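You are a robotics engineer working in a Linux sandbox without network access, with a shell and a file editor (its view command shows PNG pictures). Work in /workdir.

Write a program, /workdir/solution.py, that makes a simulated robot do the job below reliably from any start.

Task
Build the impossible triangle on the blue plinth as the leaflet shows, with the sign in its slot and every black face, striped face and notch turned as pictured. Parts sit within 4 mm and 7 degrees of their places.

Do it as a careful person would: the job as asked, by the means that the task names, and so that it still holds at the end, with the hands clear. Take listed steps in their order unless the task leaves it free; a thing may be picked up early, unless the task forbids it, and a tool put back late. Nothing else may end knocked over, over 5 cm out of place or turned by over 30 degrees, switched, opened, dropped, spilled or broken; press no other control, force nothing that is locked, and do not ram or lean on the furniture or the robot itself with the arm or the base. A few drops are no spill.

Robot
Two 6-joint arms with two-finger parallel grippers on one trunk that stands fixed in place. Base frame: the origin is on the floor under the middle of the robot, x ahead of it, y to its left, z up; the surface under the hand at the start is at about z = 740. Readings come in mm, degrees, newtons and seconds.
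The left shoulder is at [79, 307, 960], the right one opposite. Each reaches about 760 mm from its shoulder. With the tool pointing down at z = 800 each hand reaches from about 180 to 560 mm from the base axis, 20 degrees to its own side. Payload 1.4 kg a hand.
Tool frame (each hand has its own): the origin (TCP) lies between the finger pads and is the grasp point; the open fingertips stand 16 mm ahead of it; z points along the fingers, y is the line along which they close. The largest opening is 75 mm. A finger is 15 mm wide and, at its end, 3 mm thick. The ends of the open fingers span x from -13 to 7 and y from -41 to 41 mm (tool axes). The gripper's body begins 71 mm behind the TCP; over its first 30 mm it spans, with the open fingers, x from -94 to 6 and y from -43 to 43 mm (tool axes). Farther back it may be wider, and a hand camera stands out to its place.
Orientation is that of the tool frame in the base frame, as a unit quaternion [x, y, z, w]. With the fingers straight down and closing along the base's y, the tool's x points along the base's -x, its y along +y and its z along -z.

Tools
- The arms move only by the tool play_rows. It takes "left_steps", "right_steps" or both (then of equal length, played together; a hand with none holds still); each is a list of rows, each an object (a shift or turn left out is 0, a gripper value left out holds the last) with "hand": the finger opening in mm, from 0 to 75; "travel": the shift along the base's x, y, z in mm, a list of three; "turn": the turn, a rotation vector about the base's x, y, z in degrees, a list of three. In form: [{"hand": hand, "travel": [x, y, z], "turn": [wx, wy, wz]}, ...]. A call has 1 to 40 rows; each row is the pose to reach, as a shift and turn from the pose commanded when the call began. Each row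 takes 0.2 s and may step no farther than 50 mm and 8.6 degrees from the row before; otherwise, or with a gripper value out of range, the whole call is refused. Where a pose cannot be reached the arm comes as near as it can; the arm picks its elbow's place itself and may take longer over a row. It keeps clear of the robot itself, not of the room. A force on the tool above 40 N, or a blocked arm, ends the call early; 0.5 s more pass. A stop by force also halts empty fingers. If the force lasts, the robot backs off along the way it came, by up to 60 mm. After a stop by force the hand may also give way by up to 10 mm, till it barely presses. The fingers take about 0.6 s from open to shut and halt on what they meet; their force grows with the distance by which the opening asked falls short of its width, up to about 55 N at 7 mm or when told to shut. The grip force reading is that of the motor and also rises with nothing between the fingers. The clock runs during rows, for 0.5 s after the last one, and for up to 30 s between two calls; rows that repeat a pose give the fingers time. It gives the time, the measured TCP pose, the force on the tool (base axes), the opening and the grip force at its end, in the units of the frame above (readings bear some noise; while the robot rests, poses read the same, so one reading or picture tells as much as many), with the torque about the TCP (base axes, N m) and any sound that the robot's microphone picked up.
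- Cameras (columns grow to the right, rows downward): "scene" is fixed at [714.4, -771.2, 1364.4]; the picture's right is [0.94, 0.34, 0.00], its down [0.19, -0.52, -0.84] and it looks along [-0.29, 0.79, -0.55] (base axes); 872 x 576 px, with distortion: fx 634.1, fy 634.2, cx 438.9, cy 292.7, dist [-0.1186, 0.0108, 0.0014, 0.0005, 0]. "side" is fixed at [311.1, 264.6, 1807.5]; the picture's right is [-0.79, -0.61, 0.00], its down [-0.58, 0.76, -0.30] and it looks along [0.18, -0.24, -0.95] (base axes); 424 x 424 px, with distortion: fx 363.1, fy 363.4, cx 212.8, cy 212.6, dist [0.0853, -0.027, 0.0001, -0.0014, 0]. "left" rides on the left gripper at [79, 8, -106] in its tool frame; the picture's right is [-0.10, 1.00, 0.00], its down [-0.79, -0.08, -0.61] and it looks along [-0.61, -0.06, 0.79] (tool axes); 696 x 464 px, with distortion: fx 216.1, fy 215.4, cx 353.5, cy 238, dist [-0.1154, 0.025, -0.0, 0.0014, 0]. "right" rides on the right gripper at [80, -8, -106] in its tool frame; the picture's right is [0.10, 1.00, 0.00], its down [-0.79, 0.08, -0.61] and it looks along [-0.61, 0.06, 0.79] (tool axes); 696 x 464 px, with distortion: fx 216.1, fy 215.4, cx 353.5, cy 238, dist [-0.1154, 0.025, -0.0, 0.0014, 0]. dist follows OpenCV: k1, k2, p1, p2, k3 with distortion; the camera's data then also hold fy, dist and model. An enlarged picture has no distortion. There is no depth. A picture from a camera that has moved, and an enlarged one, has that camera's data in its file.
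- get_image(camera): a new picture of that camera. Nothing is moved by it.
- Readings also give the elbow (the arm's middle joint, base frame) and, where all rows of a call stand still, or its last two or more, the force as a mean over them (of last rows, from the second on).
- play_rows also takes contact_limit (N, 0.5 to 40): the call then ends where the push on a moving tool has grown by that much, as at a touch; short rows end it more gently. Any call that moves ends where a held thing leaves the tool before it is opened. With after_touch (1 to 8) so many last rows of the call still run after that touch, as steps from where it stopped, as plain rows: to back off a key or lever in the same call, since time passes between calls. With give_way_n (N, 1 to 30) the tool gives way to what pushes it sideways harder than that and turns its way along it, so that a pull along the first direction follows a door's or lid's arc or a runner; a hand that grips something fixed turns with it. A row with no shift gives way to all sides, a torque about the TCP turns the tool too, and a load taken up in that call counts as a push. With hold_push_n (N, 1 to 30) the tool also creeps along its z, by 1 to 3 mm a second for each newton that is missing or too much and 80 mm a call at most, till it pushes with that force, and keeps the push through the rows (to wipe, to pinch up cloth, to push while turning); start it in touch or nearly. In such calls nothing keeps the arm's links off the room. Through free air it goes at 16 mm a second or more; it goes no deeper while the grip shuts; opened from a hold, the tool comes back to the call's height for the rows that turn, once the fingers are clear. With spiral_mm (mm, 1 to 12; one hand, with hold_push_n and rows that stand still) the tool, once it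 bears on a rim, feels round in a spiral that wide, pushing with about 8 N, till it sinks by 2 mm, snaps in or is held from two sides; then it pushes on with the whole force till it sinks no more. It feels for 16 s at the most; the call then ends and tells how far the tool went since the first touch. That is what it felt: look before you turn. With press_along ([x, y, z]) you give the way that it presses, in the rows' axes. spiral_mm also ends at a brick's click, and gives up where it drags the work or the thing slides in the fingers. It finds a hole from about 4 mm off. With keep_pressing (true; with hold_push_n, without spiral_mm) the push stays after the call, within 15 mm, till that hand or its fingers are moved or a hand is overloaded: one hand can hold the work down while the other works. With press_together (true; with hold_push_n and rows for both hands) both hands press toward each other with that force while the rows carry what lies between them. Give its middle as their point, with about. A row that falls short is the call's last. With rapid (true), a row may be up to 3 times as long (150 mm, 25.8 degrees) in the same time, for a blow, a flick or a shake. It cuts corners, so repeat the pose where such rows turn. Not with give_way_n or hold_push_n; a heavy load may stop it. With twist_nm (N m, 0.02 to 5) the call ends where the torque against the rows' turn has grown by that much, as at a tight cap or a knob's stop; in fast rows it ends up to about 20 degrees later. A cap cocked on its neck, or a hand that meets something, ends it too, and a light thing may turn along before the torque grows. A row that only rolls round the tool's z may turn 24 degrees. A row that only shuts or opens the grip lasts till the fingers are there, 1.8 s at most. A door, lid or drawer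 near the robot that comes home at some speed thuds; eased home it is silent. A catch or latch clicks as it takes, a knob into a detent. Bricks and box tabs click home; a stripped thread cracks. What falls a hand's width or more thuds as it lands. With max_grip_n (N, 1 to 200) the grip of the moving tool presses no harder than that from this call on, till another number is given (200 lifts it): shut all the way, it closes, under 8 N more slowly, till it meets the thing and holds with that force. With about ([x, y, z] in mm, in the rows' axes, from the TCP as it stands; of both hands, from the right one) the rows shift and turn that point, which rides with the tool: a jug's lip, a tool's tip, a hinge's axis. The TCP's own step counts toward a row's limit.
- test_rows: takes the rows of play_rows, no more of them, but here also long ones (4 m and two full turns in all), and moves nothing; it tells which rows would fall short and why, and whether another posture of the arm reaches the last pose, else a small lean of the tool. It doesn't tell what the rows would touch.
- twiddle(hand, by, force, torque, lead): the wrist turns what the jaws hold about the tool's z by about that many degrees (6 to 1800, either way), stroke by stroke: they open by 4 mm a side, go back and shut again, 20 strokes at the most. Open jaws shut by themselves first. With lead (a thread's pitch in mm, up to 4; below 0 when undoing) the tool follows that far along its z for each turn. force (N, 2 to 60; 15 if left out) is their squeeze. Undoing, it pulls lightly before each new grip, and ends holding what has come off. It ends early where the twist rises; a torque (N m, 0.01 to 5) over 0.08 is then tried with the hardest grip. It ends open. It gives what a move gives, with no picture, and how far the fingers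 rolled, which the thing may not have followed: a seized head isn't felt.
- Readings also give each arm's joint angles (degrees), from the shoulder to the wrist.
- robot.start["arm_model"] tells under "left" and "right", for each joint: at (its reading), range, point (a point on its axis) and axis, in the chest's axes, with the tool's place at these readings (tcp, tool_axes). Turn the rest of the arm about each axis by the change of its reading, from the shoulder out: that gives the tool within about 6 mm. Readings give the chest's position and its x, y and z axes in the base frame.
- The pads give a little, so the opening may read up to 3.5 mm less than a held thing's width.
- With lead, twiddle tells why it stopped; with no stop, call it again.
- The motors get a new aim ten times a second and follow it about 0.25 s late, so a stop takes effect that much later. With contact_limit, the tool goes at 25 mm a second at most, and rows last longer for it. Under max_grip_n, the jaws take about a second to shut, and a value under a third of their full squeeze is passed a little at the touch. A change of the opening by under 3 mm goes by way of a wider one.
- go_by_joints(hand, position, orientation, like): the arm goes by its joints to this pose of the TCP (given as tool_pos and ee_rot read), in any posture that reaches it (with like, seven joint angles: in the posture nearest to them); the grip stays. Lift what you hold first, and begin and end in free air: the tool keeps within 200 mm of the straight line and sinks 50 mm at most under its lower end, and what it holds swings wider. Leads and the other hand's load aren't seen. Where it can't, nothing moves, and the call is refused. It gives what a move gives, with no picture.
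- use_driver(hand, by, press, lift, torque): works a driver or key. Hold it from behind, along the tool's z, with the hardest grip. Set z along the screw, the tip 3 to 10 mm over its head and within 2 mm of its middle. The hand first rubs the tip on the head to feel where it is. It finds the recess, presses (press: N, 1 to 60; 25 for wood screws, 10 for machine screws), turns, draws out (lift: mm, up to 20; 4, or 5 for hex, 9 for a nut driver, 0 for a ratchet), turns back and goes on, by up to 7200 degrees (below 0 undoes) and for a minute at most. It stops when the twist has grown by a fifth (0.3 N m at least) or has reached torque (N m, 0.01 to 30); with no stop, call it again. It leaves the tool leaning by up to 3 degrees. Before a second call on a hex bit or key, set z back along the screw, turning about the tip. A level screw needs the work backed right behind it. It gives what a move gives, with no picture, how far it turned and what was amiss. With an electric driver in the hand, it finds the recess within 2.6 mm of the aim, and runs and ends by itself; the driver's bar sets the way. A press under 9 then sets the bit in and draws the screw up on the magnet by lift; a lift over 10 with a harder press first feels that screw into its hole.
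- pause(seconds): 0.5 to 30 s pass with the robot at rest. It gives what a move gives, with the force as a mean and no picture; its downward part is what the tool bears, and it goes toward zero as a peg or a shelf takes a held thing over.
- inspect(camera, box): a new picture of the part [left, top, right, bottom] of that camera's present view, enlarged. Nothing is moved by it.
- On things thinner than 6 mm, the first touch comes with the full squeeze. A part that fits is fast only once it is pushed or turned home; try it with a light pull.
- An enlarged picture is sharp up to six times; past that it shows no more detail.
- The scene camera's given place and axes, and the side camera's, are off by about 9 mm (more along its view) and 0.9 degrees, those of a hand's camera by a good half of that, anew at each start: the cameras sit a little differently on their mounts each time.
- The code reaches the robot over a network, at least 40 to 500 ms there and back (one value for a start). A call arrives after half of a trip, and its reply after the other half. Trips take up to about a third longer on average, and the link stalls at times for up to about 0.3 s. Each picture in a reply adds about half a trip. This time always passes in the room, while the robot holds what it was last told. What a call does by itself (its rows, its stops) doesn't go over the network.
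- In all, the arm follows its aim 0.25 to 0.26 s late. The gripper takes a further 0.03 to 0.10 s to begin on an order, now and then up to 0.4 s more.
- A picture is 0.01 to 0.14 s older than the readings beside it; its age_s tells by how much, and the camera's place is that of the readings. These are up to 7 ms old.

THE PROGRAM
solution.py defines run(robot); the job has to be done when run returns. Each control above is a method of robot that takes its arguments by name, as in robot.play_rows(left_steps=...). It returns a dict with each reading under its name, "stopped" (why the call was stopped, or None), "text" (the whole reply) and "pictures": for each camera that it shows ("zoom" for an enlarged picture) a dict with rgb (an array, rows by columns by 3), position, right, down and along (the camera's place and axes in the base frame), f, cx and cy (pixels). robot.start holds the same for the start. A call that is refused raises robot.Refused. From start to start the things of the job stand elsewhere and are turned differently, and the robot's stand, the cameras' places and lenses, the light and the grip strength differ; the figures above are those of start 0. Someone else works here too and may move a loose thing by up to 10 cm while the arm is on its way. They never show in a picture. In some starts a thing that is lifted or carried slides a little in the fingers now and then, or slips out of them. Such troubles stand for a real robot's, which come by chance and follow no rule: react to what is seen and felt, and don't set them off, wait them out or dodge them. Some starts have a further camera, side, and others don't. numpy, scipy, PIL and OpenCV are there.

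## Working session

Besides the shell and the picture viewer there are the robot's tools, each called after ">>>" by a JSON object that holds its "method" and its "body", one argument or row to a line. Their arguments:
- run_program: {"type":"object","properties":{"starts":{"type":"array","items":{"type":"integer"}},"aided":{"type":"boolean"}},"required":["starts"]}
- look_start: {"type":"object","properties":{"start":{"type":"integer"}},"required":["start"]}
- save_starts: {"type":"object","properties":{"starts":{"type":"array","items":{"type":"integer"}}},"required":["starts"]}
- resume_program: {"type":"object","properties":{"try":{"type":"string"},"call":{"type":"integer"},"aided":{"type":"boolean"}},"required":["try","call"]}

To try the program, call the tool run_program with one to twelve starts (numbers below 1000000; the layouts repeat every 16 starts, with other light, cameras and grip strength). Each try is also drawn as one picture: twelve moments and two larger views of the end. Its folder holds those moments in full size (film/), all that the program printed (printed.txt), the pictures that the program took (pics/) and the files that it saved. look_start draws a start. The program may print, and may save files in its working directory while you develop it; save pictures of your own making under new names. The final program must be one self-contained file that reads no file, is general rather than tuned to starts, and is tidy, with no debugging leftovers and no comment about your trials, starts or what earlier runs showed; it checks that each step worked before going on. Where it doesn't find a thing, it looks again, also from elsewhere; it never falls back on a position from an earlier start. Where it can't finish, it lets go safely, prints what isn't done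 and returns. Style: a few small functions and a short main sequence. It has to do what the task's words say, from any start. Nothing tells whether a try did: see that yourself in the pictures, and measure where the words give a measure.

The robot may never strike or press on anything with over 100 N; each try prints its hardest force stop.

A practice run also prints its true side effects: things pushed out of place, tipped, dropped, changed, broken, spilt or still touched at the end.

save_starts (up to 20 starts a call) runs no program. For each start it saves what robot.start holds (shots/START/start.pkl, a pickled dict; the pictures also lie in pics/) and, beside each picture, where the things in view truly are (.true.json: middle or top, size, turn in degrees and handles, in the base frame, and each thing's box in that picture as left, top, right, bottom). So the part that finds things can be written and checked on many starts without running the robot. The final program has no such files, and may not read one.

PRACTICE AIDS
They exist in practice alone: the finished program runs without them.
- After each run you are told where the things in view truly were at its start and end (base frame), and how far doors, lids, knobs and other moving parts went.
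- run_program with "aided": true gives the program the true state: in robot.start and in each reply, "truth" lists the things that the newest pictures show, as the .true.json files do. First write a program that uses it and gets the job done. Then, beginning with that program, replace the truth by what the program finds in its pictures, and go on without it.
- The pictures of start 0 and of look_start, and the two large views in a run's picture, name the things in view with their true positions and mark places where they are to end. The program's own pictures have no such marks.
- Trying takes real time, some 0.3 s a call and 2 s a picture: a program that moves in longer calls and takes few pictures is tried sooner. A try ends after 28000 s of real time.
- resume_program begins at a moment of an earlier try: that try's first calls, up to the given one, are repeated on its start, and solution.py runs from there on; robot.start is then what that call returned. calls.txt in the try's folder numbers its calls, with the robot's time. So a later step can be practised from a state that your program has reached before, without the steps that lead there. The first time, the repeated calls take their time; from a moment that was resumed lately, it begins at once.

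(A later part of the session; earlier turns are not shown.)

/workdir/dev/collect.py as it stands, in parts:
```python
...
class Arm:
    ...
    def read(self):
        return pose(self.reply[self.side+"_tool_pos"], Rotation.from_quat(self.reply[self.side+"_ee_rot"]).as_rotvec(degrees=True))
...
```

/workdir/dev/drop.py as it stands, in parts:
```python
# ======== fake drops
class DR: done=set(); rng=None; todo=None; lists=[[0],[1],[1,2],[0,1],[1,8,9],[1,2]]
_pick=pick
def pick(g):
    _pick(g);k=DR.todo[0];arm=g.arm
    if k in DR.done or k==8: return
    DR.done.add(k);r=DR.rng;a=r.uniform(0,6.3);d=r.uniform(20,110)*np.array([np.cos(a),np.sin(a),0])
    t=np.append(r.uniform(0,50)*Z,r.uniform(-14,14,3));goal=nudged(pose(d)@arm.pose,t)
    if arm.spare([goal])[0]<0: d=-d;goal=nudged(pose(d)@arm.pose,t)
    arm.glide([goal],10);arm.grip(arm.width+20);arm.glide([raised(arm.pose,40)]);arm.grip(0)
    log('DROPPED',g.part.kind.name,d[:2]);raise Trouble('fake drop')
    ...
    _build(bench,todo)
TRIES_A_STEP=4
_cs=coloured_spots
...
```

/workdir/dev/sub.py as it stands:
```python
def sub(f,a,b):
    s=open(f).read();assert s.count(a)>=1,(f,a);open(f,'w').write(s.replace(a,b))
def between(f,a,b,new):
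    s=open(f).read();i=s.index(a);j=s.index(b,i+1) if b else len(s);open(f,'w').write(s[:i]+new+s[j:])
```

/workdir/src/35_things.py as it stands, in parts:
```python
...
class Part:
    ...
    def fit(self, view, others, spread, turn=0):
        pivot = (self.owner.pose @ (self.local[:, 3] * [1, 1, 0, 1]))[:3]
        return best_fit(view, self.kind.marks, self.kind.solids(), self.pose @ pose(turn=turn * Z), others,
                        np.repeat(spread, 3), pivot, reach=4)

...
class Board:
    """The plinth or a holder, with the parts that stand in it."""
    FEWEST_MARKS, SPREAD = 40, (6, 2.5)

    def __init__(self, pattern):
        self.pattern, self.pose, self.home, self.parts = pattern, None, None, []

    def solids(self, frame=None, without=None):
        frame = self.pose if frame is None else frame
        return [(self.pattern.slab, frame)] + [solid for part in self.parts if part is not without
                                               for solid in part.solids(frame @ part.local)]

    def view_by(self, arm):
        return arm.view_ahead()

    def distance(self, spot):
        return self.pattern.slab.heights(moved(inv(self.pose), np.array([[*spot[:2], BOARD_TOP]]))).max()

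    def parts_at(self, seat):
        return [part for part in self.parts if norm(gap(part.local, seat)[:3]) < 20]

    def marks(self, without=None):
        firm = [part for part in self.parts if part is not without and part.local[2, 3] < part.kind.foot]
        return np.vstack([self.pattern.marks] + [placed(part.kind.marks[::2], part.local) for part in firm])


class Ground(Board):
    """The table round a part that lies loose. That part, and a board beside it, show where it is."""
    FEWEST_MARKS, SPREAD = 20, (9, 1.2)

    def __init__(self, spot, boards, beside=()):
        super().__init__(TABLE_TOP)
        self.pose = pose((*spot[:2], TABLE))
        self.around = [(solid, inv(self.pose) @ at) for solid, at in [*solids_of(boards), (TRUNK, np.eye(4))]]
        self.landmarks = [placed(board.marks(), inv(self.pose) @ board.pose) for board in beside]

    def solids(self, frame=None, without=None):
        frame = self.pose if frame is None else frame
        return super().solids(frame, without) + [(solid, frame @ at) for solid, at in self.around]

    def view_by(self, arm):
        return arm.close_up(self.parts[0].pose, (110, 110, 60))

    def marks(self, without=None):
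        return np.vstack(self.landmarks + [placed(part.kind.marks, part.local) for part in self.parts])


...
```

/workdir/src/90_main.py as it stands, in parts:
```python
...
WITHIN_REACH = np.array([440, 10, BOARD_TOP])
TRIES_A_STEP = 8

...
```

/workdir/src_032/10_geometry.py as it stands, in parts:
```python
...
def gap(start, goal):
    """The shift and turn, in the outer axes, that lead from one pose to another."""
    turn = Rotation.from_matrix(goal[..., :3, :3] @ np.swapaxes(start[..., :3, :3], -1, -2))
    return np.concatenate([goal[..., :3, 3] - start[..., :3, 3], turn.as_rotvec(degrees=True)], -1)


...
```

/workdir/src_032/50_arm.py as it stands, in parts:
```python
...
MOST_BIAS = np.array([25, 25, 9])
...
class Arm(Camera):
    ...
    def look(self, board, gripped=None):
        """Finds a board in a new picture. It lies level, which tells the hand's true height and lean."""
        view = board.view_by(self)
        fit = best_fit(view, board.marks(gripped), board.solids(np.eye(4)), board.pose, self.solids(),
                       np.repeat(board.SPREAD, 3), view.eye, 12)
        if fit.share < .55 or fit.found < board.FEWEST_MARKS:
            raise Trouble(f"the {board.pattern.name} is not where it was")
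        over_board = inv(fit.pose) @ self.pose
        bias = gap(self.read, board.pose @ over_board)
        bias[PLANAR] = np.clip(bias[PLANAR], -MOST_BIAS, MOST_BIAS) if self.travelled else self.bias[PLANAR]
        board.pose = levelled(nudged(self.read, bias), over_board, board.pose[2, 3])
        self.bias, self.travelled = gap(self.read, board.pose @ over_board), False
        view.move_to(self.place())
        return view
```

View /workdir/view/a.png

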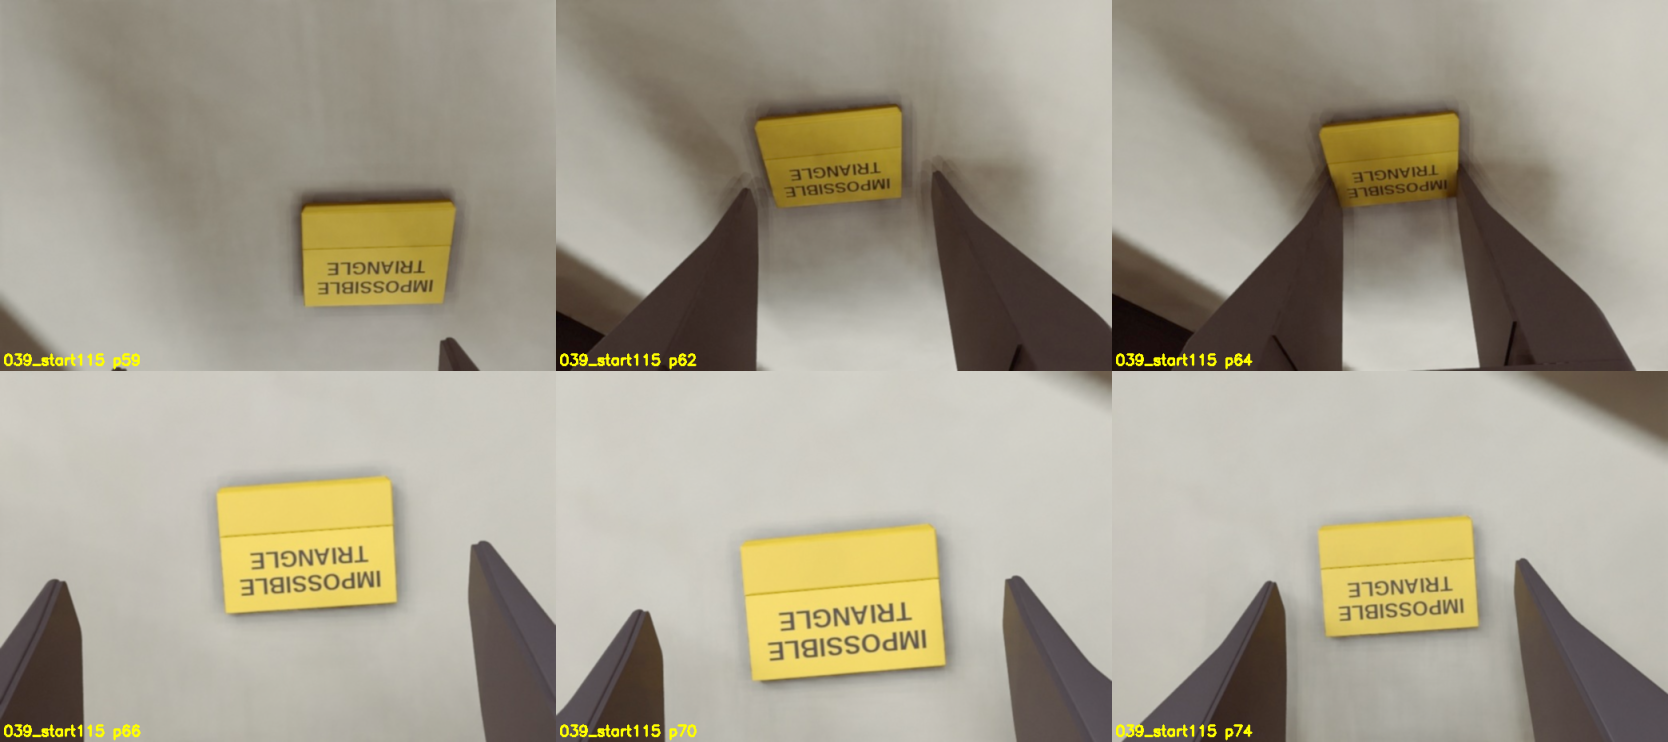

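```bash
cd /workdir; awk '$1>=288&&$1<=600' runs/039_start115/log.txt | grep -E ' fit |FALLEN| any 396' | grep -E ' p(5[3-9]|6[0-9]|7[0-4]|89|9[0-9]|10[01]) |FALLEN|any' | sed -E 's/ +/ /g' | cut -c1-130 | head -44; grep CAMS runs/039_start115/log.txt
```

```text
 288 c84 p52 any 396 [ 529.7 -341.7 743.0] 42 47 0.89 [ 508.9 -342.5 765.2 60.0 -81.8 -83.7]
 288 c84 p52 FALLEN [ 507.3 -342.7 767.0] peg [ 0.9 -0.3 -0.0] y [ 0.0 -0.0 1.0]
 313 c86 p53 fit 1874 139 172 0.81 [ 1.5 -0.3 -2.3 -0.5 -0.2 -0.4]
 317 c88 p54 fit 1874 150 186 0.81 [ 0.3 -0.3 0.0 0.0 -0.1 0.0]
 317 c89 p55 fit 396 53 56 0.95 [-0.5 0.1 -0.0 -0.1 -0.9 -0.4]
 317 c89 p55 fit 396 13 40 0.33 [ 2.1 10.0 -9.8 -23.8 4.6 -1.6]
 321 c91 p56 fit 1874 146 181 0.81 [-0.4 -0.8 -0.2 0.1 0.0 -0.2]
 326 c94 p57 fit 1874 96 159 0.60 [ 0.6 -0.1 -0.3 0.0 -0.3 0.4]
 335 c97 p58 fit 396 49 49 1.00 [-1.0 1.7 -0.2 -1.5 0.9 0.3]
 372 c104 p59 fit 396 70 73 0.96 [ 11.4 -41.3 2.1 -0.4 -3.1 -2.1]
 376 c106 p60 fit 396 73 73 1.00 [ 0.5 0.8 -0.5 -0.5 0.8 -0.3]
 376 c107 p61 fit 396 69 69 1.00 [ 0.0 -0.0 0.0 0.2 0.0 -0.0]
 376 c107 p61 fit 396 21 56 0.38 [ 1.4 -1.8 -3.7 -20.3 28.0 -2.9]
 380 c109 p62 fit 396 71 73 0.97 [ 1.3 2.1 0.1 0.3 -0.4 0.2]
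 383 c111 p63 fit 396 71 73 0.97 [ 0.6 0.5 0.5 -0.1 -0.1 0.1]
 387 c114 p64 fit 396 61 61 1.00 [ 1.5 -0.6 -0.6 0.4 0.5 0.0]
 400 c118 p65 fit 396 61 61 1.00 [-0.5 -0.3 -0.4 2.6 -2.9 0.6]
 427 c124 p66 fit 396 63 63 1.00 [ -9.3 2.3 -10.8 -2.6 1.7 -1.1]
 431 c126 p67 fit 396 52 59 0.88 [-49.5 43.7 -1.8 1.8 0.5 0.0]
 435 c128 p68 fit 396 62 63 0.98 [ 1.5 1.9 1.6 -1.1 0.2 0.5]
 438 c130 p69 fit 396 61 63 0.97 [-0.1 0.4 -0.1 -0.5 -0.1 0.0]
 438 c131 p70 fit 396 61 63 0.97 [ 0.0 -0.0 -0.0 -0.3 0.0 0.0]
 438 c131 p70 fit 396 16 52 0.31 [ 3.2 -6.3 -3.2 -2.3 7.6 2.2]
 442 c133 p71 fit 396 62 63 0.98 [-0.8 -0.2 -1.7 -0.0 -0.1 -0.1]
 445 c135 p72 fit 396 63 63 1.00 [ 0.9 -0.4 -1.3 -0.1 -0.3 -0.0]
 448 c137 p73 fit 396 63 63 1.00 [ 0.2 -0.0 -1.0 0.1 -0.0 -0.0]
 451 c139 p74 fit 396 62 63 0.98 [-0.7 0.2 -1.2 -0.0 0.0 -0.0]
 490 c158 p88 any 396 [ 235.9 82.7 743.0] 72 84 0.86 [242.3 84.0 738.6 80.3 -47.3 -47.4]
 490 c158 p88 FALLEN [ 241.8 88.4 743.0] peg [-0.9 -0.5 0.0] y [ 0.0 0.0 1.0]
 526 c160 p89 fit 396 71 71 1.00 [ -4.3 -17.5 -2.6 -4.7 0.7 -0.3]
 530 c162 p90 fit 396 72 72 1.00 [-1.8 -1.9 0.2 -0.9 0.5 -0.3]
 530 c163 p91 fit 396 70 70 1.00 [-0.0 0.0 0.1 -0.2 0.3 -0.0]
 530 c163 p91 fit 396 17 56 0.30 [ 0.8 -0.4 -1.6 9.2 -16.5 -0.3]
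 534 c165 p92 fit 396 72 72 1.00 [-0.6 -1.0 -0.5 -0.0 -0.2 0.1]
 538 c168 p93 fit 396 59 59 1.00 [-1.4 1.0 -0.5 0.1 0.3 0.6]
 546 c171 p94 fit 396 59 59 1.00 [-0.0 0.0 -0.1 0.4 -0.2 0.0]
 574 c177 p95 fit 396 60 63 0.95 [ 1.7 6.5 -3.3 1.5 -0.9 0.9]
 577 c179 p96 fit 396 61 63 0.97 [-1.0 -1.0 0.2 -0.1 -0.5 -0.1]
 577 c180 p97 fit 396 60 63 0.95 [-0.0 0.0 -0.0 -0.0 -0.1 0.0]
 577 c180 p97 fit 396 12 52 0.23 [-0.5 -0.9 -4.1 6.8 13.1 14.6]
 581 c182 p98 fit 396 63 63 1.00 [-1.0 -1.6 -0.1 -0.1 -0.2 -0.0]
 586 c185 p99 fit 396 49 49 1.00 [-1.4 0.4 -0.2 0.0 0.0 0.3]
 596 c188 p100 fit 396 49 49 1.00 [ 0.3 -0.2 0.1 -0.2 -0.1 -0.1]
 596 c189 p101 fit 754 117 117 1.00 [ -1.9 -11.0 26.6 -0.1 -1.1 1.1]
    0 c0   p0   CAMS ['scene']
```

```bash
cd /workdir; cat > /tmp/e.py <<'EOF'
exec(open('dev/sub.py').read())
f='src/35_things.py'
sub(f,"FEWEST_MARKS, SPREAD = 40, (6, 2.5)","FEWEST_MARKS, SPREAD, LEEWAY = 40, (6, 2.5), 150")
sub(f,"FEWEST_MARKS, SPREAD = 20, (9, 1.2)","FEWEST_MARKS, SPREAD, LEEWAY = 20, (9, 1.2), 25")
f='src/50_arm.py'
sub(f,'''        if fit.share < .55 or fit.found < board.FEWEST_MARKS:
''','''        shifted = norm(gap(board.pose, fit.pose)[:2]) > board.LEEWAY + MOST_BIAS[0] * self.travelled
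        if fit.share < .55 or fit.found < board.FEWEST_MARKS or shifted:
''')
sub('src/90_main.py','TRIES_A_STEP = 8','TRIES_A_STEP = 10')
between('dev/drop.py','TRIES_A_STEP=4',None,'TRIES_A_STEP=6\n')
sub('dev/drop.py','d=r.uniform(20,110)*np.array([np.cos(a),np.sin(a),0])','d=r.uniform(12,45)*np.array([np.cos(a),np.sin(a),0])')
sub('dev/drop.py','r.uniform(0,50)*Z','r.uniform(0,15)*Z')
sub('dev/drop.py','[[0],[1],[1,2],[0,1],[1,8,9],[1,2]]','[[0,1],[1,2],[1,2],[1,8,9],[1,2,3]]')
EOF
python3 /tmp/e.py; awk 'length>120{print FILENAME": "FNR}' src/*; dev/build.sh dev/hooks.py dev/drop.py; rm -rf src_041; cp -r src src_041
```

```text
1481 lines
```

>>> {"method": "run_program", "body": {
  "starts": [128,129,135,136,138,142]
}}

```text
start 128: the program ran to its end; ended at 894 s after 333 calls; force stops 0; side effects: none; picture: runs/041_start128/film.png
truly, at the start (base frame, mm): plinth middle [509.0, 24.0, 752.0], turned -131.0 degrees; plain cube middle [341.0, 303.0, 779.0], turned -113.0 degrees; socket cube middle [535.0, -272.0, 779.0], turned 18.0 degrees; plain cube middle [368.0, 367.0, 779.0], turned -23.0 degrees; plain cube middle [468.0, -294.0, 779.0], turned -72.0 degrees; plain cube middle [405.0, 275.0, 779.0], turned -23.0 degrees; plain cube middle [490.0, -360.0, 779.0], turned -72.0 degrees; plain cube middle [466.0, 249.0, 779.0], turned -113.0 degrees; socket cube middle [433.0, 339.0, 779.0], turned -113.0 degrees; notched cube middle [556.0, -339.0, 779.0], turned -72.0 degrees; title sign middle [610.0, -286.0, 768.0], turned -72.0 degrees; cube holder middle [417.0, 308.0, 752.0], turned -113.0 degrees; sign holder middle [544.0, -306.0, 752.0], turned -72.0 degrees
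truly, at the end (base frame, mm): plinth middle [508.0, 26.0, 752.0], turned -132.0 degrees; plain cube middle [341.0, 303.0, 779.0], turned -113.0 degrees; socket cube middle [533.0, -274.0, 779.0], turned 13.0 degrees; plain cube middle [368.0, 367.0, 779.0], turned -23.0 degrees; plain cube middle [464.0, -290.0, 779.0], turned -78.0 degrees; plain cube middle [404.0, 272.0, 779.0], turned -23.0 degrees; plain cube middle [480.0, -358.0, 779.0], turned -77.0 degrees; plain cube middle [466.0, 249.0, 779.0], turned -113.0 degrees; socket cube middle [415.0, 21.0, 779.0], turned 49.0 degrees; notched cube middle [548.0, -343.0, 779.0], turned -77.0 degrees; title sign middle [525.0, -53.0, 768.0], turned -132.0 degrees; cube holder middle [417.0, 308.0, 752.0], turned -113.0 degrees; sign holder middle [538.0, -309.0, 752.0], turned -77.0 degrees
Trouble: fake drop
Trouble: the fallen part is not where it was
Trouble: fake drop
Trouble: the fallen part is not where it was
The triangle is built.
ran to end, robot time 893.5 real 1415 cpu 306

start 129: the program ran to its end; ended at 706 s after 275 calls; force stops 0; side effects: none; picture: runs/041_start129/film.png
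truly, at the start (base frame, mm): plinth middle [507.0, 53.0, 752.0], turned -161.0 degrees; plain cube middle [488.0, 218.0, 779.0], turned -89.0 degrees; socket cube middle [449.0, -190.0, 779.0], turned -1.0 degrees; plain cube middle [487.0, 288.0, 779.0], turned 1.0 degrees; plain cube middle [379.0, -188.0, 779.0], turned -91.0 degrees; plain cube middle [558.0, 219.0, 779.0], turned 1.0 degrees; plain cube middle [377.0, -258.0, 779.0], turned -91.0 degrees; plain cube middle [625.0, 220.0, 779.0], turned -89.0 degrees; socket cube middle [557.0, 289.0, 779.0], turned -89.0 degrees; notched cube middle [447.0, -260.0, 779.0], turned -91.0 degrees; title sign middle [515.0, -226.0, 768.0], turned -91.0 degrees; cube holder middle [556.0, 254.0, 752.0], turned -89.0 degrees; sign holder middle [446.0, -225.0, 752.0], turned -91.0 degrees
truly, at the end (base frame, mm): plinth middle [507.0, 53.0, 752.0], turned -161.0 degrees; plain cube middle [488.0, 218.0, 779.0], turned -89.0 degrees; socket cube middle [423.0, 94.0, 779.0], turned -161.0 degrees; plain cube middle [487.0, 288.0, 779.0], turned 1.0 degrees; plain cube middle [378.0, -189.0, 779.0], turned -91.0 degrees; plain cube middle [558.0, 219.0, 779.0], turned 1.0 degrees; plain cube middle [377.0, -259.0, 779.0], turned -91.0 degrees; plain cube middle [625.0, 220.0, 779.0], turned -89.0 degrees; socket cube middle [557.0, 289.0, 779.0], turned -89.0 degrees; notched cube middle [447.0, -260.0, 779.0], turned -87.0 degrees; title sign middle [482.0, -25.0, 768.0], turned -162.0 degrees; sign holder middle [446.0, -225.0, 752.0], turned -91.0 degrees; cube holder middle [556.0, 254.0, 752.0], turned -89.0 degrees
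Trouble: fake drop
Trouble: the parts in sight are not those of the kit
Trouble: fake drop
The triangle is built.
ran to end, robot time 705.8 real 1265 cpu 258

start 135: the program ran to its end; ended at 1612 s after 513 calls; force stops 0; side effects: none; picture: runs/041_start135/film.png
truly, at the start (base frame, mm): plinth middle [548.0, 52.0, 752.0], turned -153.0 degrees; plain cube middle [418.0, 292.0, 779.0], turned -118.0 degrees; socket cube middle [389.0, -189.0, 779.0], turned 12.0 degrees; plain cube middle [451.0, 354.0, 779.0], turned -28.0 degrees; plain cube middle [321.0, -204.0, 779.0], turned -78.0 degrees; plain cube middle [480.0, 259.0, 779.0], turned -28.0 degrees; plain cube middle [336.0, -273.0, 779.0], turned -78.0 degrees; plain cube middle [539.0, 228.0, 779.0], turned -118.0 degrees; socket cube middle [512.0, 321.0, 779.0], turned -118.0 degrees; notched cube middle [404.0, -258.0, 779.0], turned -78.0 degrees; title sign middle [462.0, -209.0, 768.0], turned -78.0 degrees; sign holder middle [394.0, -224.0, 752.0], turned -78.0 degrees; cube holder middle [494.0, 291.0, 752.0], turned -118.0 degrees
truly, at the end (base frame, mm): plinth middle [565.0, 29.0, 752.0], turned -159.0 degrees; plain cube middle [417.0, 292.0, 779.0], turned -118.0 degrees; socket cube middle [479.0, 67.0, 779.0], turned 20.0 degrees; plain cube middle [602.0, 114.0, 779.0], turned -159.0 degrees; plain cube middle [320.0, -204.0, 779.0], turned -78.0 degrees; plain cube middle [479.0, 259.0, 779.0], turned -31.0 degrees; plain cube middle [335.0, -272.0, 779.0], turned -78.0 degrees; plain cube middle [538.0, 228.0, 779.0], turned -119.0 degrees; socket cube middle [647.0, 192.0, 756.0], turned -172.0 degrees; notched cube middle [404.0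, -257.0, 779.0], turned -78.0 degrees; title sign middle [462.0, -209.0, 768.0], turned -78.0 degrees; sign holder middle [394.0, -224.0, 752.0], turned -78.0 degrees; cube holder middle [494.0, 291.0, 752.0], turned -118.0 degrees
Trouble: fake drop
Trouble: the fallen part is not where it was
Trouble: no hand can bring the socket cube to its place
Trouble: no hand can bring the socket cube to its place
Trouble: no hand can bring the socket cube to its place
Trouble: no hand gets at the socket cube
Trouble: fake drop
Trouble: the parts in sight are not those of the kit
The triangle is built.
ran to end, robot time 1612.4 real 2847 cpu 1018

start 136: the program ran to its end; ended at 785 s after 287 calls; force stops 0; side effects: none; picture: runs/041_start136/film.png
truly, at the start (base frame, mm): plinth middle [497.0, 21.0, 752.0], turned -135.0 degrees; plain cube middle [483.0, 292.0, 779.0], turned -77.0 degrees; socket cube middle [491.0, -246.0, 779.0], turned -33.0 degrees; plain cube middle [468.0, 360.0, 779.0], turned 13.0 degrees; plain cube middle [432.0, -208.0, 779.0], turned -123.0 degrees; plain cube middle [552.0, 308.0, 779.0], turned 13.0 degrees; plain cube middle [394.0, -267.0, 779.0], turned -123.0 degrees; plain cube middle [617.0, 323.0, 779.0], turned -77.0 degrees; socket cube middle [536.0, 376.0, 779.0], turned -77.0 degrees; notched cube middle [453.0, -305.0, 779.0], turned -123.0 degrees; title sign middle [528.0, -312.0, 768.0], turned -123.0 degrees; sign holder middle [470.0, -275.0, 752.0], turned -123.0 degrees; cube holder middle [542.0, 341.0, 752.0], turned -77.0 degrees
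truly, at the end (base frame, mm): plinth middle [490.0, 21.0, 752.0], turned -137.0 degrees; plain cube middle [494.0, 114.0, 779.0], turned -137.0 degrees; socket cube middle [491.0, -246.0, 779.0], turned -33.0 degrees; plain cube middle [468.0, 357.0, 779.0], turned 12.0 degrees; plain cube middle [432.0, -208.0, 779.0], turned -123.0 degrees; plain cube middle [551.0, 308.0, 779.0], turned 13.0 degrees; plain cube middle [394.0, -267.0, 779.0], turned -123.0 degrees; plain cube middle [617.0, 323.0, 779.0], turned -77.0 degrees; socket cube middle [397.0, 25.0, 779.0], turned 43.0 degrees; notched cube middle [453.0, -305.0, 779.0], turned -123.0 degrees; title sign middle [528.0, -312.0, 768.0], turned -123.0 degrees; sign holder middle [470.0, -275.0, 752.0], turned -123.0 degrees; cube holder middle [541.0, 341.0, 752.0], turned -77.0 degrees
Trouble: fake drop
Trouble: the parts in sight are not those of the kit
Trouble: fake drop
Trouble: the fallen part is not where it was
The triangle is built.
ran to end, robot time 784.7 real 1435 cpu 350

start 138: the program ran to its end; ended at 772 s after 225 calls; force stops 0; side effects: none; picture: runs/041_start138/film.png
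truly, at the start (base frame, mm): plinth middle [583.0, 16.0, 752.0], turned -129.0 degrees; plain cube middle [433.0, 260.0, 779.0], turned -80.0 degrees; socket cube middle [466.0, -166.0, 779.0], turned -4.0 degrees; plain cube middle [421.0, 329.0, 779.0], turned 10.0 degrees; plain cube middle [396.0, -160.0, 779.0], turned -94.0 degrees; plain cube middle [502.0, 272.0, 779.0], turned 10.0 degrees; plain cube middle [391.0, -230.0, 779.0], turned -94.0 degrees; plain cube middle [568.0, 284.0, 779.0], turned -80.0 degrees; socket cube middle [490.0, 341.0, 779.0], turned -80.0 degrees; notched cube middle [461.0, -235.0, 779.0], turned -94.0 degrees; title sign middle [530.0, -206.0, 768.0], turned -94.0 degrees; cube holder middle [494.0, 306.0, 752.0], turned -80.0 degrees; sign holder middle [461.0, -200.0, 752.0], turned -94.0 degrees
truly, at the end (base frame, mm): plinth middle [583.0, 16.0, 752.0], turned -129.0 degrees; plain cube middle [433.0, 260.0, 779.0], turned -80.0 degrees; socket cube middle [466.0, -166.0, 779.0], turned -4.0 degrees; plain cube middle [421.0, 329.0, 779.0], turned 10.0 degrees; plain cube middle [396.0, -160.0, 779.0], turned -94.0 degrees; plain cube middle [502.0, 272.0, 779.0], turned 10.0 degrees; plain cube middle [391.0, -230.0, 779.0], turned -94.0 degrees; plain cube middle [568.0, 284.0, 779.0], turned -80.0 degrees; socket cube middle [653.0, 461.0, 756.0], turned -149.0 degrees; notched cube middle [461.0, -235.0, 779.0], turned -94.0 degrees; title sign middle [530.0, -206.0, 768.0], turned -94.0 degrees; cube holder middle [494.0, 306.0, 752.0], turned -80.0 degrees; sign holder middle [461.0, -200.0, 752.0], turned -94.0 degrees
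Trouble: fake drop
Trouble: no hand can bring the socket cube to its place
Trouble: no hand can bring the socket cube to its place
Trouble: no hand can bring the socket cube to its place
Trouble: no hand can bring the socket cube to its place
Trouble: no hand can bring the socket cube to its place
Trouble: no hand gets at the socket cube
Not done: socket cube, plain cube, plain cube
ran to end, robot time 772.2 real 1415 cpu 433

start 142: the program ran to its end; ended at 655 s after 280 calls; force stops 0; side effects: none; picture: runs/041_start142/film.png
truly, at the start (base frame, mm): plinth middle [565.0, 1.0, 752.0], turned -147.0 degrees; plain cube middle [485.0, 237.0, 779.0], turned -88.0 degrees; socket cube middle [441.0, -283.0, 779.0], turned -18.0 degrees; plain cube middle [483.0, 307.0, 779.0], turned 2.0 degrees; plain cube middle [375.0, -262.0, 779.0], turned -108.0 degrees; plain cube middle [555.0, 239.0, 779.0], turned 2.0 degrees; plain cube middle [353.0, -328.0, 779.0], turned -108.0 degrees; plain cube middle [622.0, 241.0, 779.0], turned -88.0 degrees; socket cube middle [553.0, 309.0, 779.0], turned -88.0 degrees; notched cube middle [420.0, -349.0, 779.0], turned -108.0 degrees; title sign middle [494.0, -336.0, 768.0], turned -108.0 degrees; sign holder middle [429.0, -316.0, 752.0], turned -108.0 degrees; cube holder middle [552.0, 274.0, 752.0], turned -88.0 degrees
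truly, at the end (base frame, mm): plinth middle [563.0, 6.0, 752.0], turned -146.0 degrees; plain cube middle [484.0, 235.0, 779.0], turned -179.0 degrees; socket cube middle [441.0, -283.0, 779.0], turned -18.0 degrees; plain cube middle [580.0, 98.0, 779.0], turned 34.0 degrees; plain cube middle [375.0, -262.0, 779.0], turned -108.0 degrees; plain cube middle [554.0, 238.0, 779.0], turned 2.0 degrees; plain cube middle [353.0, -328.0, 779.0], turned -108.0 degrees; plain cube middle [621.0, 240.0, 779.0], turned -88.0 degrees; socket cube middle [472.0, 23.0, 779.0], turned -146.0 degrees; notched cube middle [420.0, -349.0, 779.0], turned -108.0 degrees; title sign middle [494.0, -336.0, 768.0], turned -108.0 degrees; sign holder middle [429.0, -316.0, 752.0], turned -108.0 degrees; cube holder middle [551.0, 273.0, 752.0], turned -88.0 degrees
Trouble: fake drop
Trouble: fake drop
The triangle is built.
ran to end, robot time 655.1 real 1234 cpu 264
```

```bash
cd /workdir && ls && wc -l src/* && dev/L 041_start138 'FALLEN|STROKE|DRAWN|PRINT Tr' | cut -c1-260 | head -50
```

```text
dev
final_a.py
final_b.py
pics
runs
shots
solution.py
src
src_021
src_030
src_032
src_041
src_a
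start0
view
   99 src/10_geometry.py
  152 src/20_shapes.py
  171 src/30_vision.py
   96 src/35_things.py
   87 src/38_search.py
   56 src/40_kin.py
  137 src/50_arm.py
  105 src/60_plan.py
  180 src/70_skills.py
  143 src/80_bench.py
  123 src/90_main.py
 1349 total
 68 c31 p17 PRINT Trouble: fake drop worked build build add_part pick
 180 c69 p41 FALLEN [589.6 510.2 756.0] peg [-0.4 0.9 0.0] y [-0.0 -0.0 1.0]
 217 c70 p41 STROKE left [35.4 -35.4] [546.1 543.4 753.9] [0.5 0.2 -0.9]
 242 c79 p44 DRAWN [574.7 509.0 789.1]
 242 c79 p44 PRINT Trouble: no hand can bring the socket cube to its place worked build build add_part next_move plan_move best_grasp
 289 c99 p57 FALLEN [602.6 489.8 756.0] peg [-0.4 0.9 -0.0] y [0.0 -0.0 -1.0]
 289 c99 p57 STROKE left [35.4 -35.4] [558.8 523.4 753.9] [0.5 0.2 -0.9]
 341 c106 p59 DRAWN [582.6 487.9 791.2]
 341 c106 p59 PRINT Trouble: no hand can bring the socket cube to its place worked build build add_part next_move plan_move best_grasp
 388 c126 p72 FALLEN [617.0 483.9 756.0] peg [-0.4 0.9 -0.0] y [0.0 -0.0 -1.0]
 388 c126 p72 STROKE left [35.4 -35.4] [573.2 517.5 753.9] [0.5 0.2 -0.9]
 440 c133 p74 DRAWN [597.2 485.4 792.2]
 440 c133 p74 PRINT Trouble: no hand can bring the socket cube to its place worked build build add_part next_move plan_move best_grasp
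 521 c163 p93 FALLEN [632.7 476.4 756.0] peg [-0.4 0.9 0.0] y [-0.0 0.0 -1.0]
 521 c163 p93 STROKE left [35.4 -35.4] [589.2 509.7 753.9] [0.5 0.2 -0.9]
 578 c172 p96 DRAWN [616.4 479.5 790.8]
 578 c172 p96 PRINT Trouble: no hand can bring the socket cube to its place worked build build add_part next_move plan_move best_grasp
 624 c192 p109 FALLEN [645.4 460.5 756.0] peg [-0.2 1.0 -0.0] y [0.0 -0.0 -1.0]
 624 c192 p109 STROKE left [35.4 -35.4] [603.6 492.0 753.9] [0.5 0.2 -0.9]
 683 c203 p113 DRAWN [635.5 458.5 791.7]
 683 c203 p113 PRINT Trouble: no hand can bring the socket cube to its place worked build build add_part next_move plan_move best_grasp
 730 c224 p127 FALLEN [694.9 427.6 756.0] peg [-0.5 0.9 0.0] y [-0.0 0.0 -1.0]
 730 c224 p127 PRINT Trouble: no hand gets at the socket cube worked build build add_part next_move push_clear plan_stroke
```

```bash
cd /workdir && cat src/60_plan.py 2>/dev/null || cat src/60_plan*
```

```text
# ---------------------------------------------------------------- choosing a grasp

Grasp = collections.namedtuple("Grasp", "choice arm part hold width")
SPARE_OPENING = 18
HEADROOM = 8
AWKWARD, UNUSABLE = -20, -1000


def ease_of(arm, tools, opening, obstacles):
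    """Rates tool poses by the reach and the room that they leave; the camera has to see the fingertips."""
    spare = arm.spare([*tools, *raised(tools, 55)]).reshape(2, -1).min(0)
    fit = (spare > 4) & ~hidden(raised(tools @ arm.mount, -12)[:, :3, 3], raised(tools, 10)[:, :3, 3], obstacles, 0)
    room = np.zeros(len(tools))
    if fit.any():
        room[fit] = clearance(tools[fit], hand_solids(opening) + [(CAMERA_BODY, np.eye(4))], obstacles)
    return np.where(room > 1.5, -110 / np.clip(spare - 7, 2.5, 55) - 20 / np.clip(room, 1.5, 12), UNUSABLE)


def ratings(arms, kind, frames, obstacles):
    """Rates the holds on a part at each of these poses, by arm and hold."""
    tools = np.array(frames)[:, None] @ kind.holds
    leans = np.degrees(np.arctan2(-tools[..., 2, 0], -tools[..., 2, 2]))
    upright = (np.abs(leans - 8) < 50) & (np.abs(tools[..., 2, 1]) < .5)
    result = np.full((len(frames), len(arms), len(LEANS)), float(UNUSABLE))
    for (index, arm), heading in itertools.product(enumerate(arms), (0, 90)):
        some = upright & (HEADINGS % 180 == heading)
        if some.any():
            result[:, index][some] = ease_of(arm, tools[some], kind.width(heading) + SPARE_OPENING, obstacles)
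    return result - (np.abs(leans - 12) / 16 + 10 * (np.abs(leans - 25) > 27) + 3 * SHORT_BY)[:, None]


def picking_ratings(arms, part):
    if part.owner not in arms:
        frame = raised(part.pose, HEADROOM * isinstance(part.owner, Ground))
        return ratings(arms, part.kind, [frame], part.owner.solids(without=part))[0]
    result = np.full((len(arms), len(LEANS)), UNUSABLE)
    result[part.grasp.choice] = 0
    return result


def placing_ratings(bench, step):
    """Rates the holds on a step's part in its seat, among the parts of the steps before."""
    plinth, (kind, seat) = bench.plinth, STEPS[step]
    built = [solid for other, at in STEPS[:step] for solid in other.solids(plinth.pose @ at)]
    return ratings(bench.arms, kind, plinth.pose @ seat @ kind.symmetries, plinth.solids()[:1] + built).max(0)


def best_grasp(arms, part, merits):
    if merits.max() <= UNUSABLE:
        raise Trouble(f"no hand can bring the {part.kind.name} to its place")
    arm, hold = choice = np.unravel_index(merits.argmax(), merits.shape)
    return Grasp(choice, arms[arm], part, part.kind.holds[hold], part.kind.width(HEADINGS[hold]))


def free_holes(bench, part):
    """The seats for a part in the holders, each with the ratings of the holds on it there."""
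    kind = part.kind
    for holder, (fitting, x, y), yaw in itertools.product(bench.holders, sum(HOLDER_SEATS[1:], []), kind.yaws):
        seat = kind.seated(x, y, 0, yaw)
        if fitting is kind and set(holder.parts_at(seat)) <= {part}:
            frames = holder.pose @ seat @ kind.symmetries
            yield ratings(bench.arms, kind, frames, holder.solids(without=part)).max(0), holder, seat


def resting_places(bench, kind):
    """The ways to lay a part on the free table, each with the ratings of the holds on it there."""
    seats = [kind.lying(yaw @ face) for yaw in yaws(30) for face in FACES[:2 if kind is TITLE else 5]]
    for ground in bench.clearings():
        frames = raised(ground.pose @ seats, HEADROOM)
        for there, seat in zip(ratings(bench.arms, kind, frames, ground.solids()), seats):
            yield there, ground, seat


def plan_move(bench, parts, todo):
    """The grasp on one of these parts that suits the next step and leaves good ones for the later steps;
    and where that part goes: to the plinth, or to a stop on the way where it is taken anew."""
    kind, seat = STEPS[todo[0]]
    placing = [placing_ratings(bench, step) for step in todo if STEPS[step].kind is kind][:len(parts)]
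    picking = np.array([picking_ratings(bench.arms, part) for part in parts], float)
    picking -= bench.troubles * RANDOM.uniform(0, 3, (len(parts), len(bench.arms), 4))[..., HEADINGS // 90]
    merits = (np.array(placing)[:, None] + picking).max((2, 3))
    best = linear_sum_assignment(merits.clip(1.5 * AWKWARD), maximize=True)[1][0]
    routes, stops = [(placing[0], bench.plinth, seat)], []
    if merits[0, best] < AWKWARD:
        stops += free_holes(bench, parts[best])
        stops += resting_places(bench, kind) if parts[best] is bench.stray else []
    for _ in range(4):
        onward = np.max([route[0] for route in routes], 0)
        routes[1:] = [(there + (there + onward).max(), *stop) for there, *stop in stops]
    onward, board, seat = max(routes, key=lambda route: (picking[best] + route[0]).max())
    return best_grasp(bench.arms, parts[best], picking[best] + onward), board, seat


def plan_stroke(arm, part):
    """The first and last pose of a stroke of the shut hand that pushes a part into the open."""
    obstacles, ways = part.owner.solids(without=part), yaws(15)[:, :3, 0]
    room = clearance(pose(25 * ways + 15 * Z) @ part.pose, part.kind.solids(), obstacles)
    corners = part.kind.corners @ part.pose[:3, :3].T
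    behind = part.pose[:3, 3] + ways * ((ways @ corners.T).min(1, keepdims=True) - 10) + corners[:, 2].min() * Z
    tips = leaning(*np.mgrid[0:360:20, 0:31:15].reshape(2, -1)) @ pose(-FINGER[0, 0] * Z)
    stroke = np.array([np.vstack(pose(behind + length * ways)[:, None] @ tips) for length in (0, 25, 50)])
    merits = sum(ease_of(arm, raised(tools, HEADROOM), 0, obstacles) for tools in stroke) + room.repeat(len(tips))
    if merits.max() < UNUSABLE / 2:
        raise Trouble(f"no hand gets at the {part.kind.name}")
    return stroke[::2, merits.argmax()]
```

```bash
cd /workdir && cat src/90_main*; cat src/80_bench*
```

```text
# ---------------------------------------------------------------- the job

WITHIN_REACH = np.array([440, 10, BOARD_TOP])
TRIES_A_STEP = 10


def slide(bench, board, goal):
    """Slides a board by its socket cube, unless a tower stands on that."""
    handles = [part for part in board.parts if part.kind is SOCKET]
    if len(handles) == 1 and not within(gap(board.pose, goal), 25, 20):
        there = ratings(bench.arms, SOCKET, [goal @ handles[0].local], board.solids(goal, without=handles[0]))[0]
        merits = picking_ratings(bench.arms, handles[0]) + there
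        if merits.max() > 2 * AWKWARD:
            grasp = best_grasp(bench.arms, handles[0], merits)
            bench.use(grasp.arm)
            drag(grasp, goal)


def draw_near(bench, board, place):
    if board.home is None:
        board.home = board.pose
    slide(bench, board, bench.free_place(board, pose(place - board.pose[:3, 3]) @ board.pose, 25))


def put_back(bench, board):
    if board.home is not None:
        slide(bench, board, bench.free_place(board, board.home, 0))
        board.home = None


def arrange(bench, step):
    """Draws a board near where the step is beyond easy reach, and puts the others back."""
    kind, wanted = STEPS[step].kind, {}
    if kind is PLAIN:
        wanted[bench.plinth] = WITHIN_REACH
    for sign in bench.stock(TITLE) if kind is TITLE else []:
        if (picking_ratings(bench.arms, sign) + placing_ratings(bench, step)).max() < AWKWARD + bench.troubles:
            way = (bench.arms_by(sign.owner)[0].shoulder - sign.pose[:3, 3]) * (1, 1, 0)
            wanted[sign.owner] = sign.owner.pose[:3, 3] + way * max(0, 1 - 450 / norm(way))
    for board in bench.boards[::-1]:
        if board in wanted:
            draw_near(bench, board, wanted[board])
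        elif kind is not TITLE:
            put_back(bench, board)


def next_move(bench, todo):
    """Plans the next move of the step's part; one that lies where it can't be grasped is pushed clear."""
    step = STEPS[todo[0]]
    parts = bench.loose() or bench.plinth.parts_at(step.seat) or bench.stock(step.kind)
    if not parts:
        raise Trouble(f"no {step.kind.name} is to be seen")
    try:
        return plan_move(bench, parts, todo)
    except Trouble:
        if isinstance(parts[0].owner, Ground):
            push_clear(bench.use(bench.arms_by(parts[0].owner)[0]), parts[0])
        raise


def add_part(bench, todo):
    """Brings the part for the next step into its seat on the plinth, and sees that it sits well."""
    plinth, board = bench.plinth, None
    while board is not plinth:
        grasp, board, seat = next_move(bench, todo)
        arm, part = bench.use(grasp.arm), grasp.part
        if not arm.parts:
            pick(grasp)
        (set_down if isinstance(board, Ground) else plug_in)(part, board, seat)
    arm.look(plinth)
    if not within(gap(part.local, measure(arm, part, plinth.solids(without=part))), 3, 5):
        raise Trouble(f"the {part.kind.name} does not sit well")


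def lay_aside(bench, part):
    """Lays a held part on the nearest free spot of the table."""
    for ground in sorted(bench.clearings(), key=lambda ground: norm(gap(ground.pose, part.pose)[:3]))[:1]:
        set_down(part, ground, part.kind.lying(leaning(0, 0) @ part.local))


def build(bench, todo):
    """Does the steps that are left. A part that keeps giving trouble in the hand is put down and taken anew."""
    bench.stand_back()
    for part in bench.held() if bench.troubles == 5 else []:
        lay_aside(bench, part)
    bench.survey(STEPS[todo[0]].kind)
    for part in bench.held():
        if bench.troubles % 2 == 0 and part is not bench.stray:
            plug_in(part, *part.origin)
    while todo:
        if not bench.loose():
            arrange(bench, todo[0])
        add_part(bench, todo)
        todo.pop(0)
        bench.troubles = 0


def worked(action, *arguments):
    try:
        action(*arguments)
        return True
    except Trouble as trouble:
        print("Trouble:", trouble)
        return False


def tidy_up(bench):
    """Leaves the hands empty and clear, and the boards where they were."""
    for part in bench.held():
        if part is bench.stray or not worked(plug_in, part, *part.origin):
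            worked(lay_aside, bench, part)
    for board in bench.boards:
        worked(bench.stand_back)
        worked(put_back, bench, board)
    worked(bench.stand_back)


def run(robot):
    bench, todo = Bench(robot), list(range(len(STEPS)))
    while not worked(build, bench, todo) and bench.troubles < TRIES_A_STEP:
        bench.troubles += 1
    tidy_up(bench)
    print("Not done: " + ", ".join(STEPS[step].kind.name for step in todo) if todo else "The triangle is built.")
# ---------------------------------------------------------------- knowing where everything is

class Bench:
    """The arms, the cameras and the boards; and how often the present step has gone wrong."""

    def __init__(self, robot):
        self.arms = [Arm(robot, name) for name in ("left", "right")]
        self.cameras = [Camera(robot, name) for name in ("side", "scene") if name in robot.start["pictures"]]
        self.plinth, *self.holders = self.boards = [Board(PLINTH), Board(HOLDER), Board(HOLDER)]
        self.stray, self.troubles = None, 0
        for holder, (x, y) in itertools.product(self.holders, HOLDER.holes):
            Part(SOME_CUBE, holder, SOME_CUBE.seated(x, y))

    def held(self):
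        return [part for arm in self.arms for part in arm.parts]

    def seated(self):
        return [part for board in self.boards for part in board.parts]

    def loose(self):
        """The part that is in a hand or lies about, if any."""
        return self.held() or [part for part in [self.stray] if part and isinstance(part.owner, Ground)]

    def stock(self, kind):
        return [part for holder in self.holders for part in holder.parts if part.kind is kind]

    def beside(self, spot):
        """The board that is nearest to a spot, as a set; empty if none is near."""
        board = min(self.boards, key=lambda board: board.distance(spot))
        return {board} if board.distance(spot) < 50 else set()

    def in_reach(self, spot):
        return spot[0] > 180 and any(norm((spot - arm.shoulder)[:2]) < 610 for arm in self.arms)

    def arms_by(self, board):
        """The arms; the one that is nearer to this board comes first."""
        return sorted(self.arms, key=lambda arm: board.pose is None or norm(arm.shoulder - board.pose[:3, 3]))

    def use(self, arm):
        """Gets the other arm out of this one's way."""
        for other in self.arms:
            if other is not arm:
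                other.park()
        return arm

    def stand_back(self):
        for arm in self.arms:
            if arm.width < 2:
                arm.parts.clear()
            if not arm.opening and not arm.parts:
                let_go(arm)
            arm.park()

    def locate(self, board):
        """Searches one camera's view after another for a board."""
        taken = [other.pose[:3, 3] for other in self.boards if other is not board and other.pose is not None]
        for camera in np.roll(self.cameras + self.arms_by(board), -(self.troubles // 3)):
            spots = coloured_spots(camera.view(), board.pattern, 200)[:4]
            for spot in spots if board.pose is None else sorted(spots, key=lambda spot: norm(spot - board.pose[:3, 3])):
                if all(norm(spot - other) > 110 for other in taken):
                    view = camera.close_up(pose(spot), (270, 270, 90))
                    fit = fit_any_turn(view, board.marks(), board.solids(np.eye(4)), [pose(spot)], solids_of(self.arms))
                    found = levelled(camera.place(), inv(fit.pose) @ camera.place())
                    if fit.share > .5 and fit.found > 80 and all(norm(found[:3, 3] - other) > 100 for other in taken):
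                        board.pose = found
                        return
        raise Trouble(f"no camera shows the {board.pattern.name}")

    def overlook(self, board, lean=25, back=40):
        """Has the nearer hand look at a board from above; after a trouble, from a different side."""
        arm = self.use(self.arms_by(board)[0])
        x, y, _ = board.pose[:3, 3] - arm.shoulder
        heading = np.degrees(np.arctan2(y, x)) + (0, 20, -20)[self.troubles % 3]
        arm.travel(pose((*board.pose[:2, 3], TRAVEL_HEIGHT), heading * Z) @ leaning(0, lean, -back * X))
        arm.look(board)
        return arm

    def take_stock(self, holder):
        """Sees which part stands where on a holder, and how it is turned."""
        arm = self.overlook(holder)
        view = arm.close_up(raised(holder.pose, 20), (110, 180, 50))
        for choices in 2 * HOLDER_SEATS:
            standing = [part for kind, x, y in choices for part in holder.parts_at(kind.seated(x, y))]
            holder.parts = [part for part in holder.parts if part not in standing]
            found = identify(view, holder, choices, arm.solids() + holder.solids())
            if found:
                Part(found[0], holder, found[1])

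    def viewpoints(self):
        """One camera after another, each with the board that it has just been brought over, if any."""
        for stand, board in itertools.product(((5, 110), (0, 20), (25, 40)), self.boards[::-1]):
            yield self.overlook(board, *stand), board
        self.stand_back()
        for camera in self.cameras + self.arms:
            yield camera, None

    def find_fallen(self, kind):
        """Looks on and round each board, then over the bare table, for a part that is in no hole."""
        for camera, board in self.viewpoints():
            spots = coloured_spots(camera.view(), kind, 40, solids_of(self.arms + self.seated()), .25)
            spots = [spot for spot in spots if not self.beside(spot) or board and board.distance(spot) < 50]
            for spot in list(filter(self.in_reach, spots))[:3]:
                frame = loose_pose(camera, kind, spot, solids_of(self.arms + self.boards))
                if frame is None or any(norm(gap(frame, part.pose)[:3]) < 20 for part in self.seated()):
                    continue
                if self.beside(frame[:3, 3]) <= {board}:
                    ground = Ground(frame[:3, 3], self.boards, self.beside(frame[:3, 3]))
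                    return Part(kind, ground, inv(ground.pose) @ frame)
        return None

    def survey(self, kind):
        """Finds the boards and the parts; and a part of this kind, if one is missing."""
        self.stand_back()
        for arm in self.arms:
            arm.bias[PLANAR] = 0
            if arm.mount is arm.given_mount:
                arm.calibrate()
        for board in self.boards:
            self.locate(board)
        if not self.held():
            for holder in self.holders:
                self.take_stock(holder)
            seen, needed = (collections.Counter(each.kind for each in some) for some in (self.seated(), STEPS))
            self.stray = self.find_fallen(kind) if kind in needed - seen else None
            if seen - needed or len(self.seated() + self.loose()) < len(STEPS) and self.troubles < 2:
                raise Trouble("the parts in sight are not those of the kit")

    def clearings(self):
        """A free spot of the table before each arm."""
        for side in (-1, 1):
            spots = pose([(x, side * y, TABLE + 10) for x in (280, 250, 310, 340) for y in (100, 75, 125, 50, 150)])
            room = clearance(spots, PLAIN.solids()[:1], solids_of(self.boards))
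            if room.max() > 30:
                yield Ground(spots[room.clip(0, 60).argmax(), :3, 3], self.boards)

    def free_place(self, board, wanted, room):
        """The pose nearest to the wanted one that a board can slide to, with so much room to the others."""
        own, others = board.solids(np.eye(4))[:1], [other.solids()[0] for other in self.boards if other is not board]
        way = gap(board.pose, wanted)
        ways = way + [(x, y, 0, 0, 0, 0) for x in range(-150, 151, 15) for y in range(-90, 91, 15)]
        rooms = [clearance(nudged(board.pose, ways * share), own, others) for share in np.linspace(0, 1, 6)]
        ways = np.vstack([ways[np.min(rooms, 0) >= min(room, rooms[0][0])], 0 * way])
        return nudged(board.pose, ways[norm((ways - way)[:, :3], axis=1).argmin()])
```

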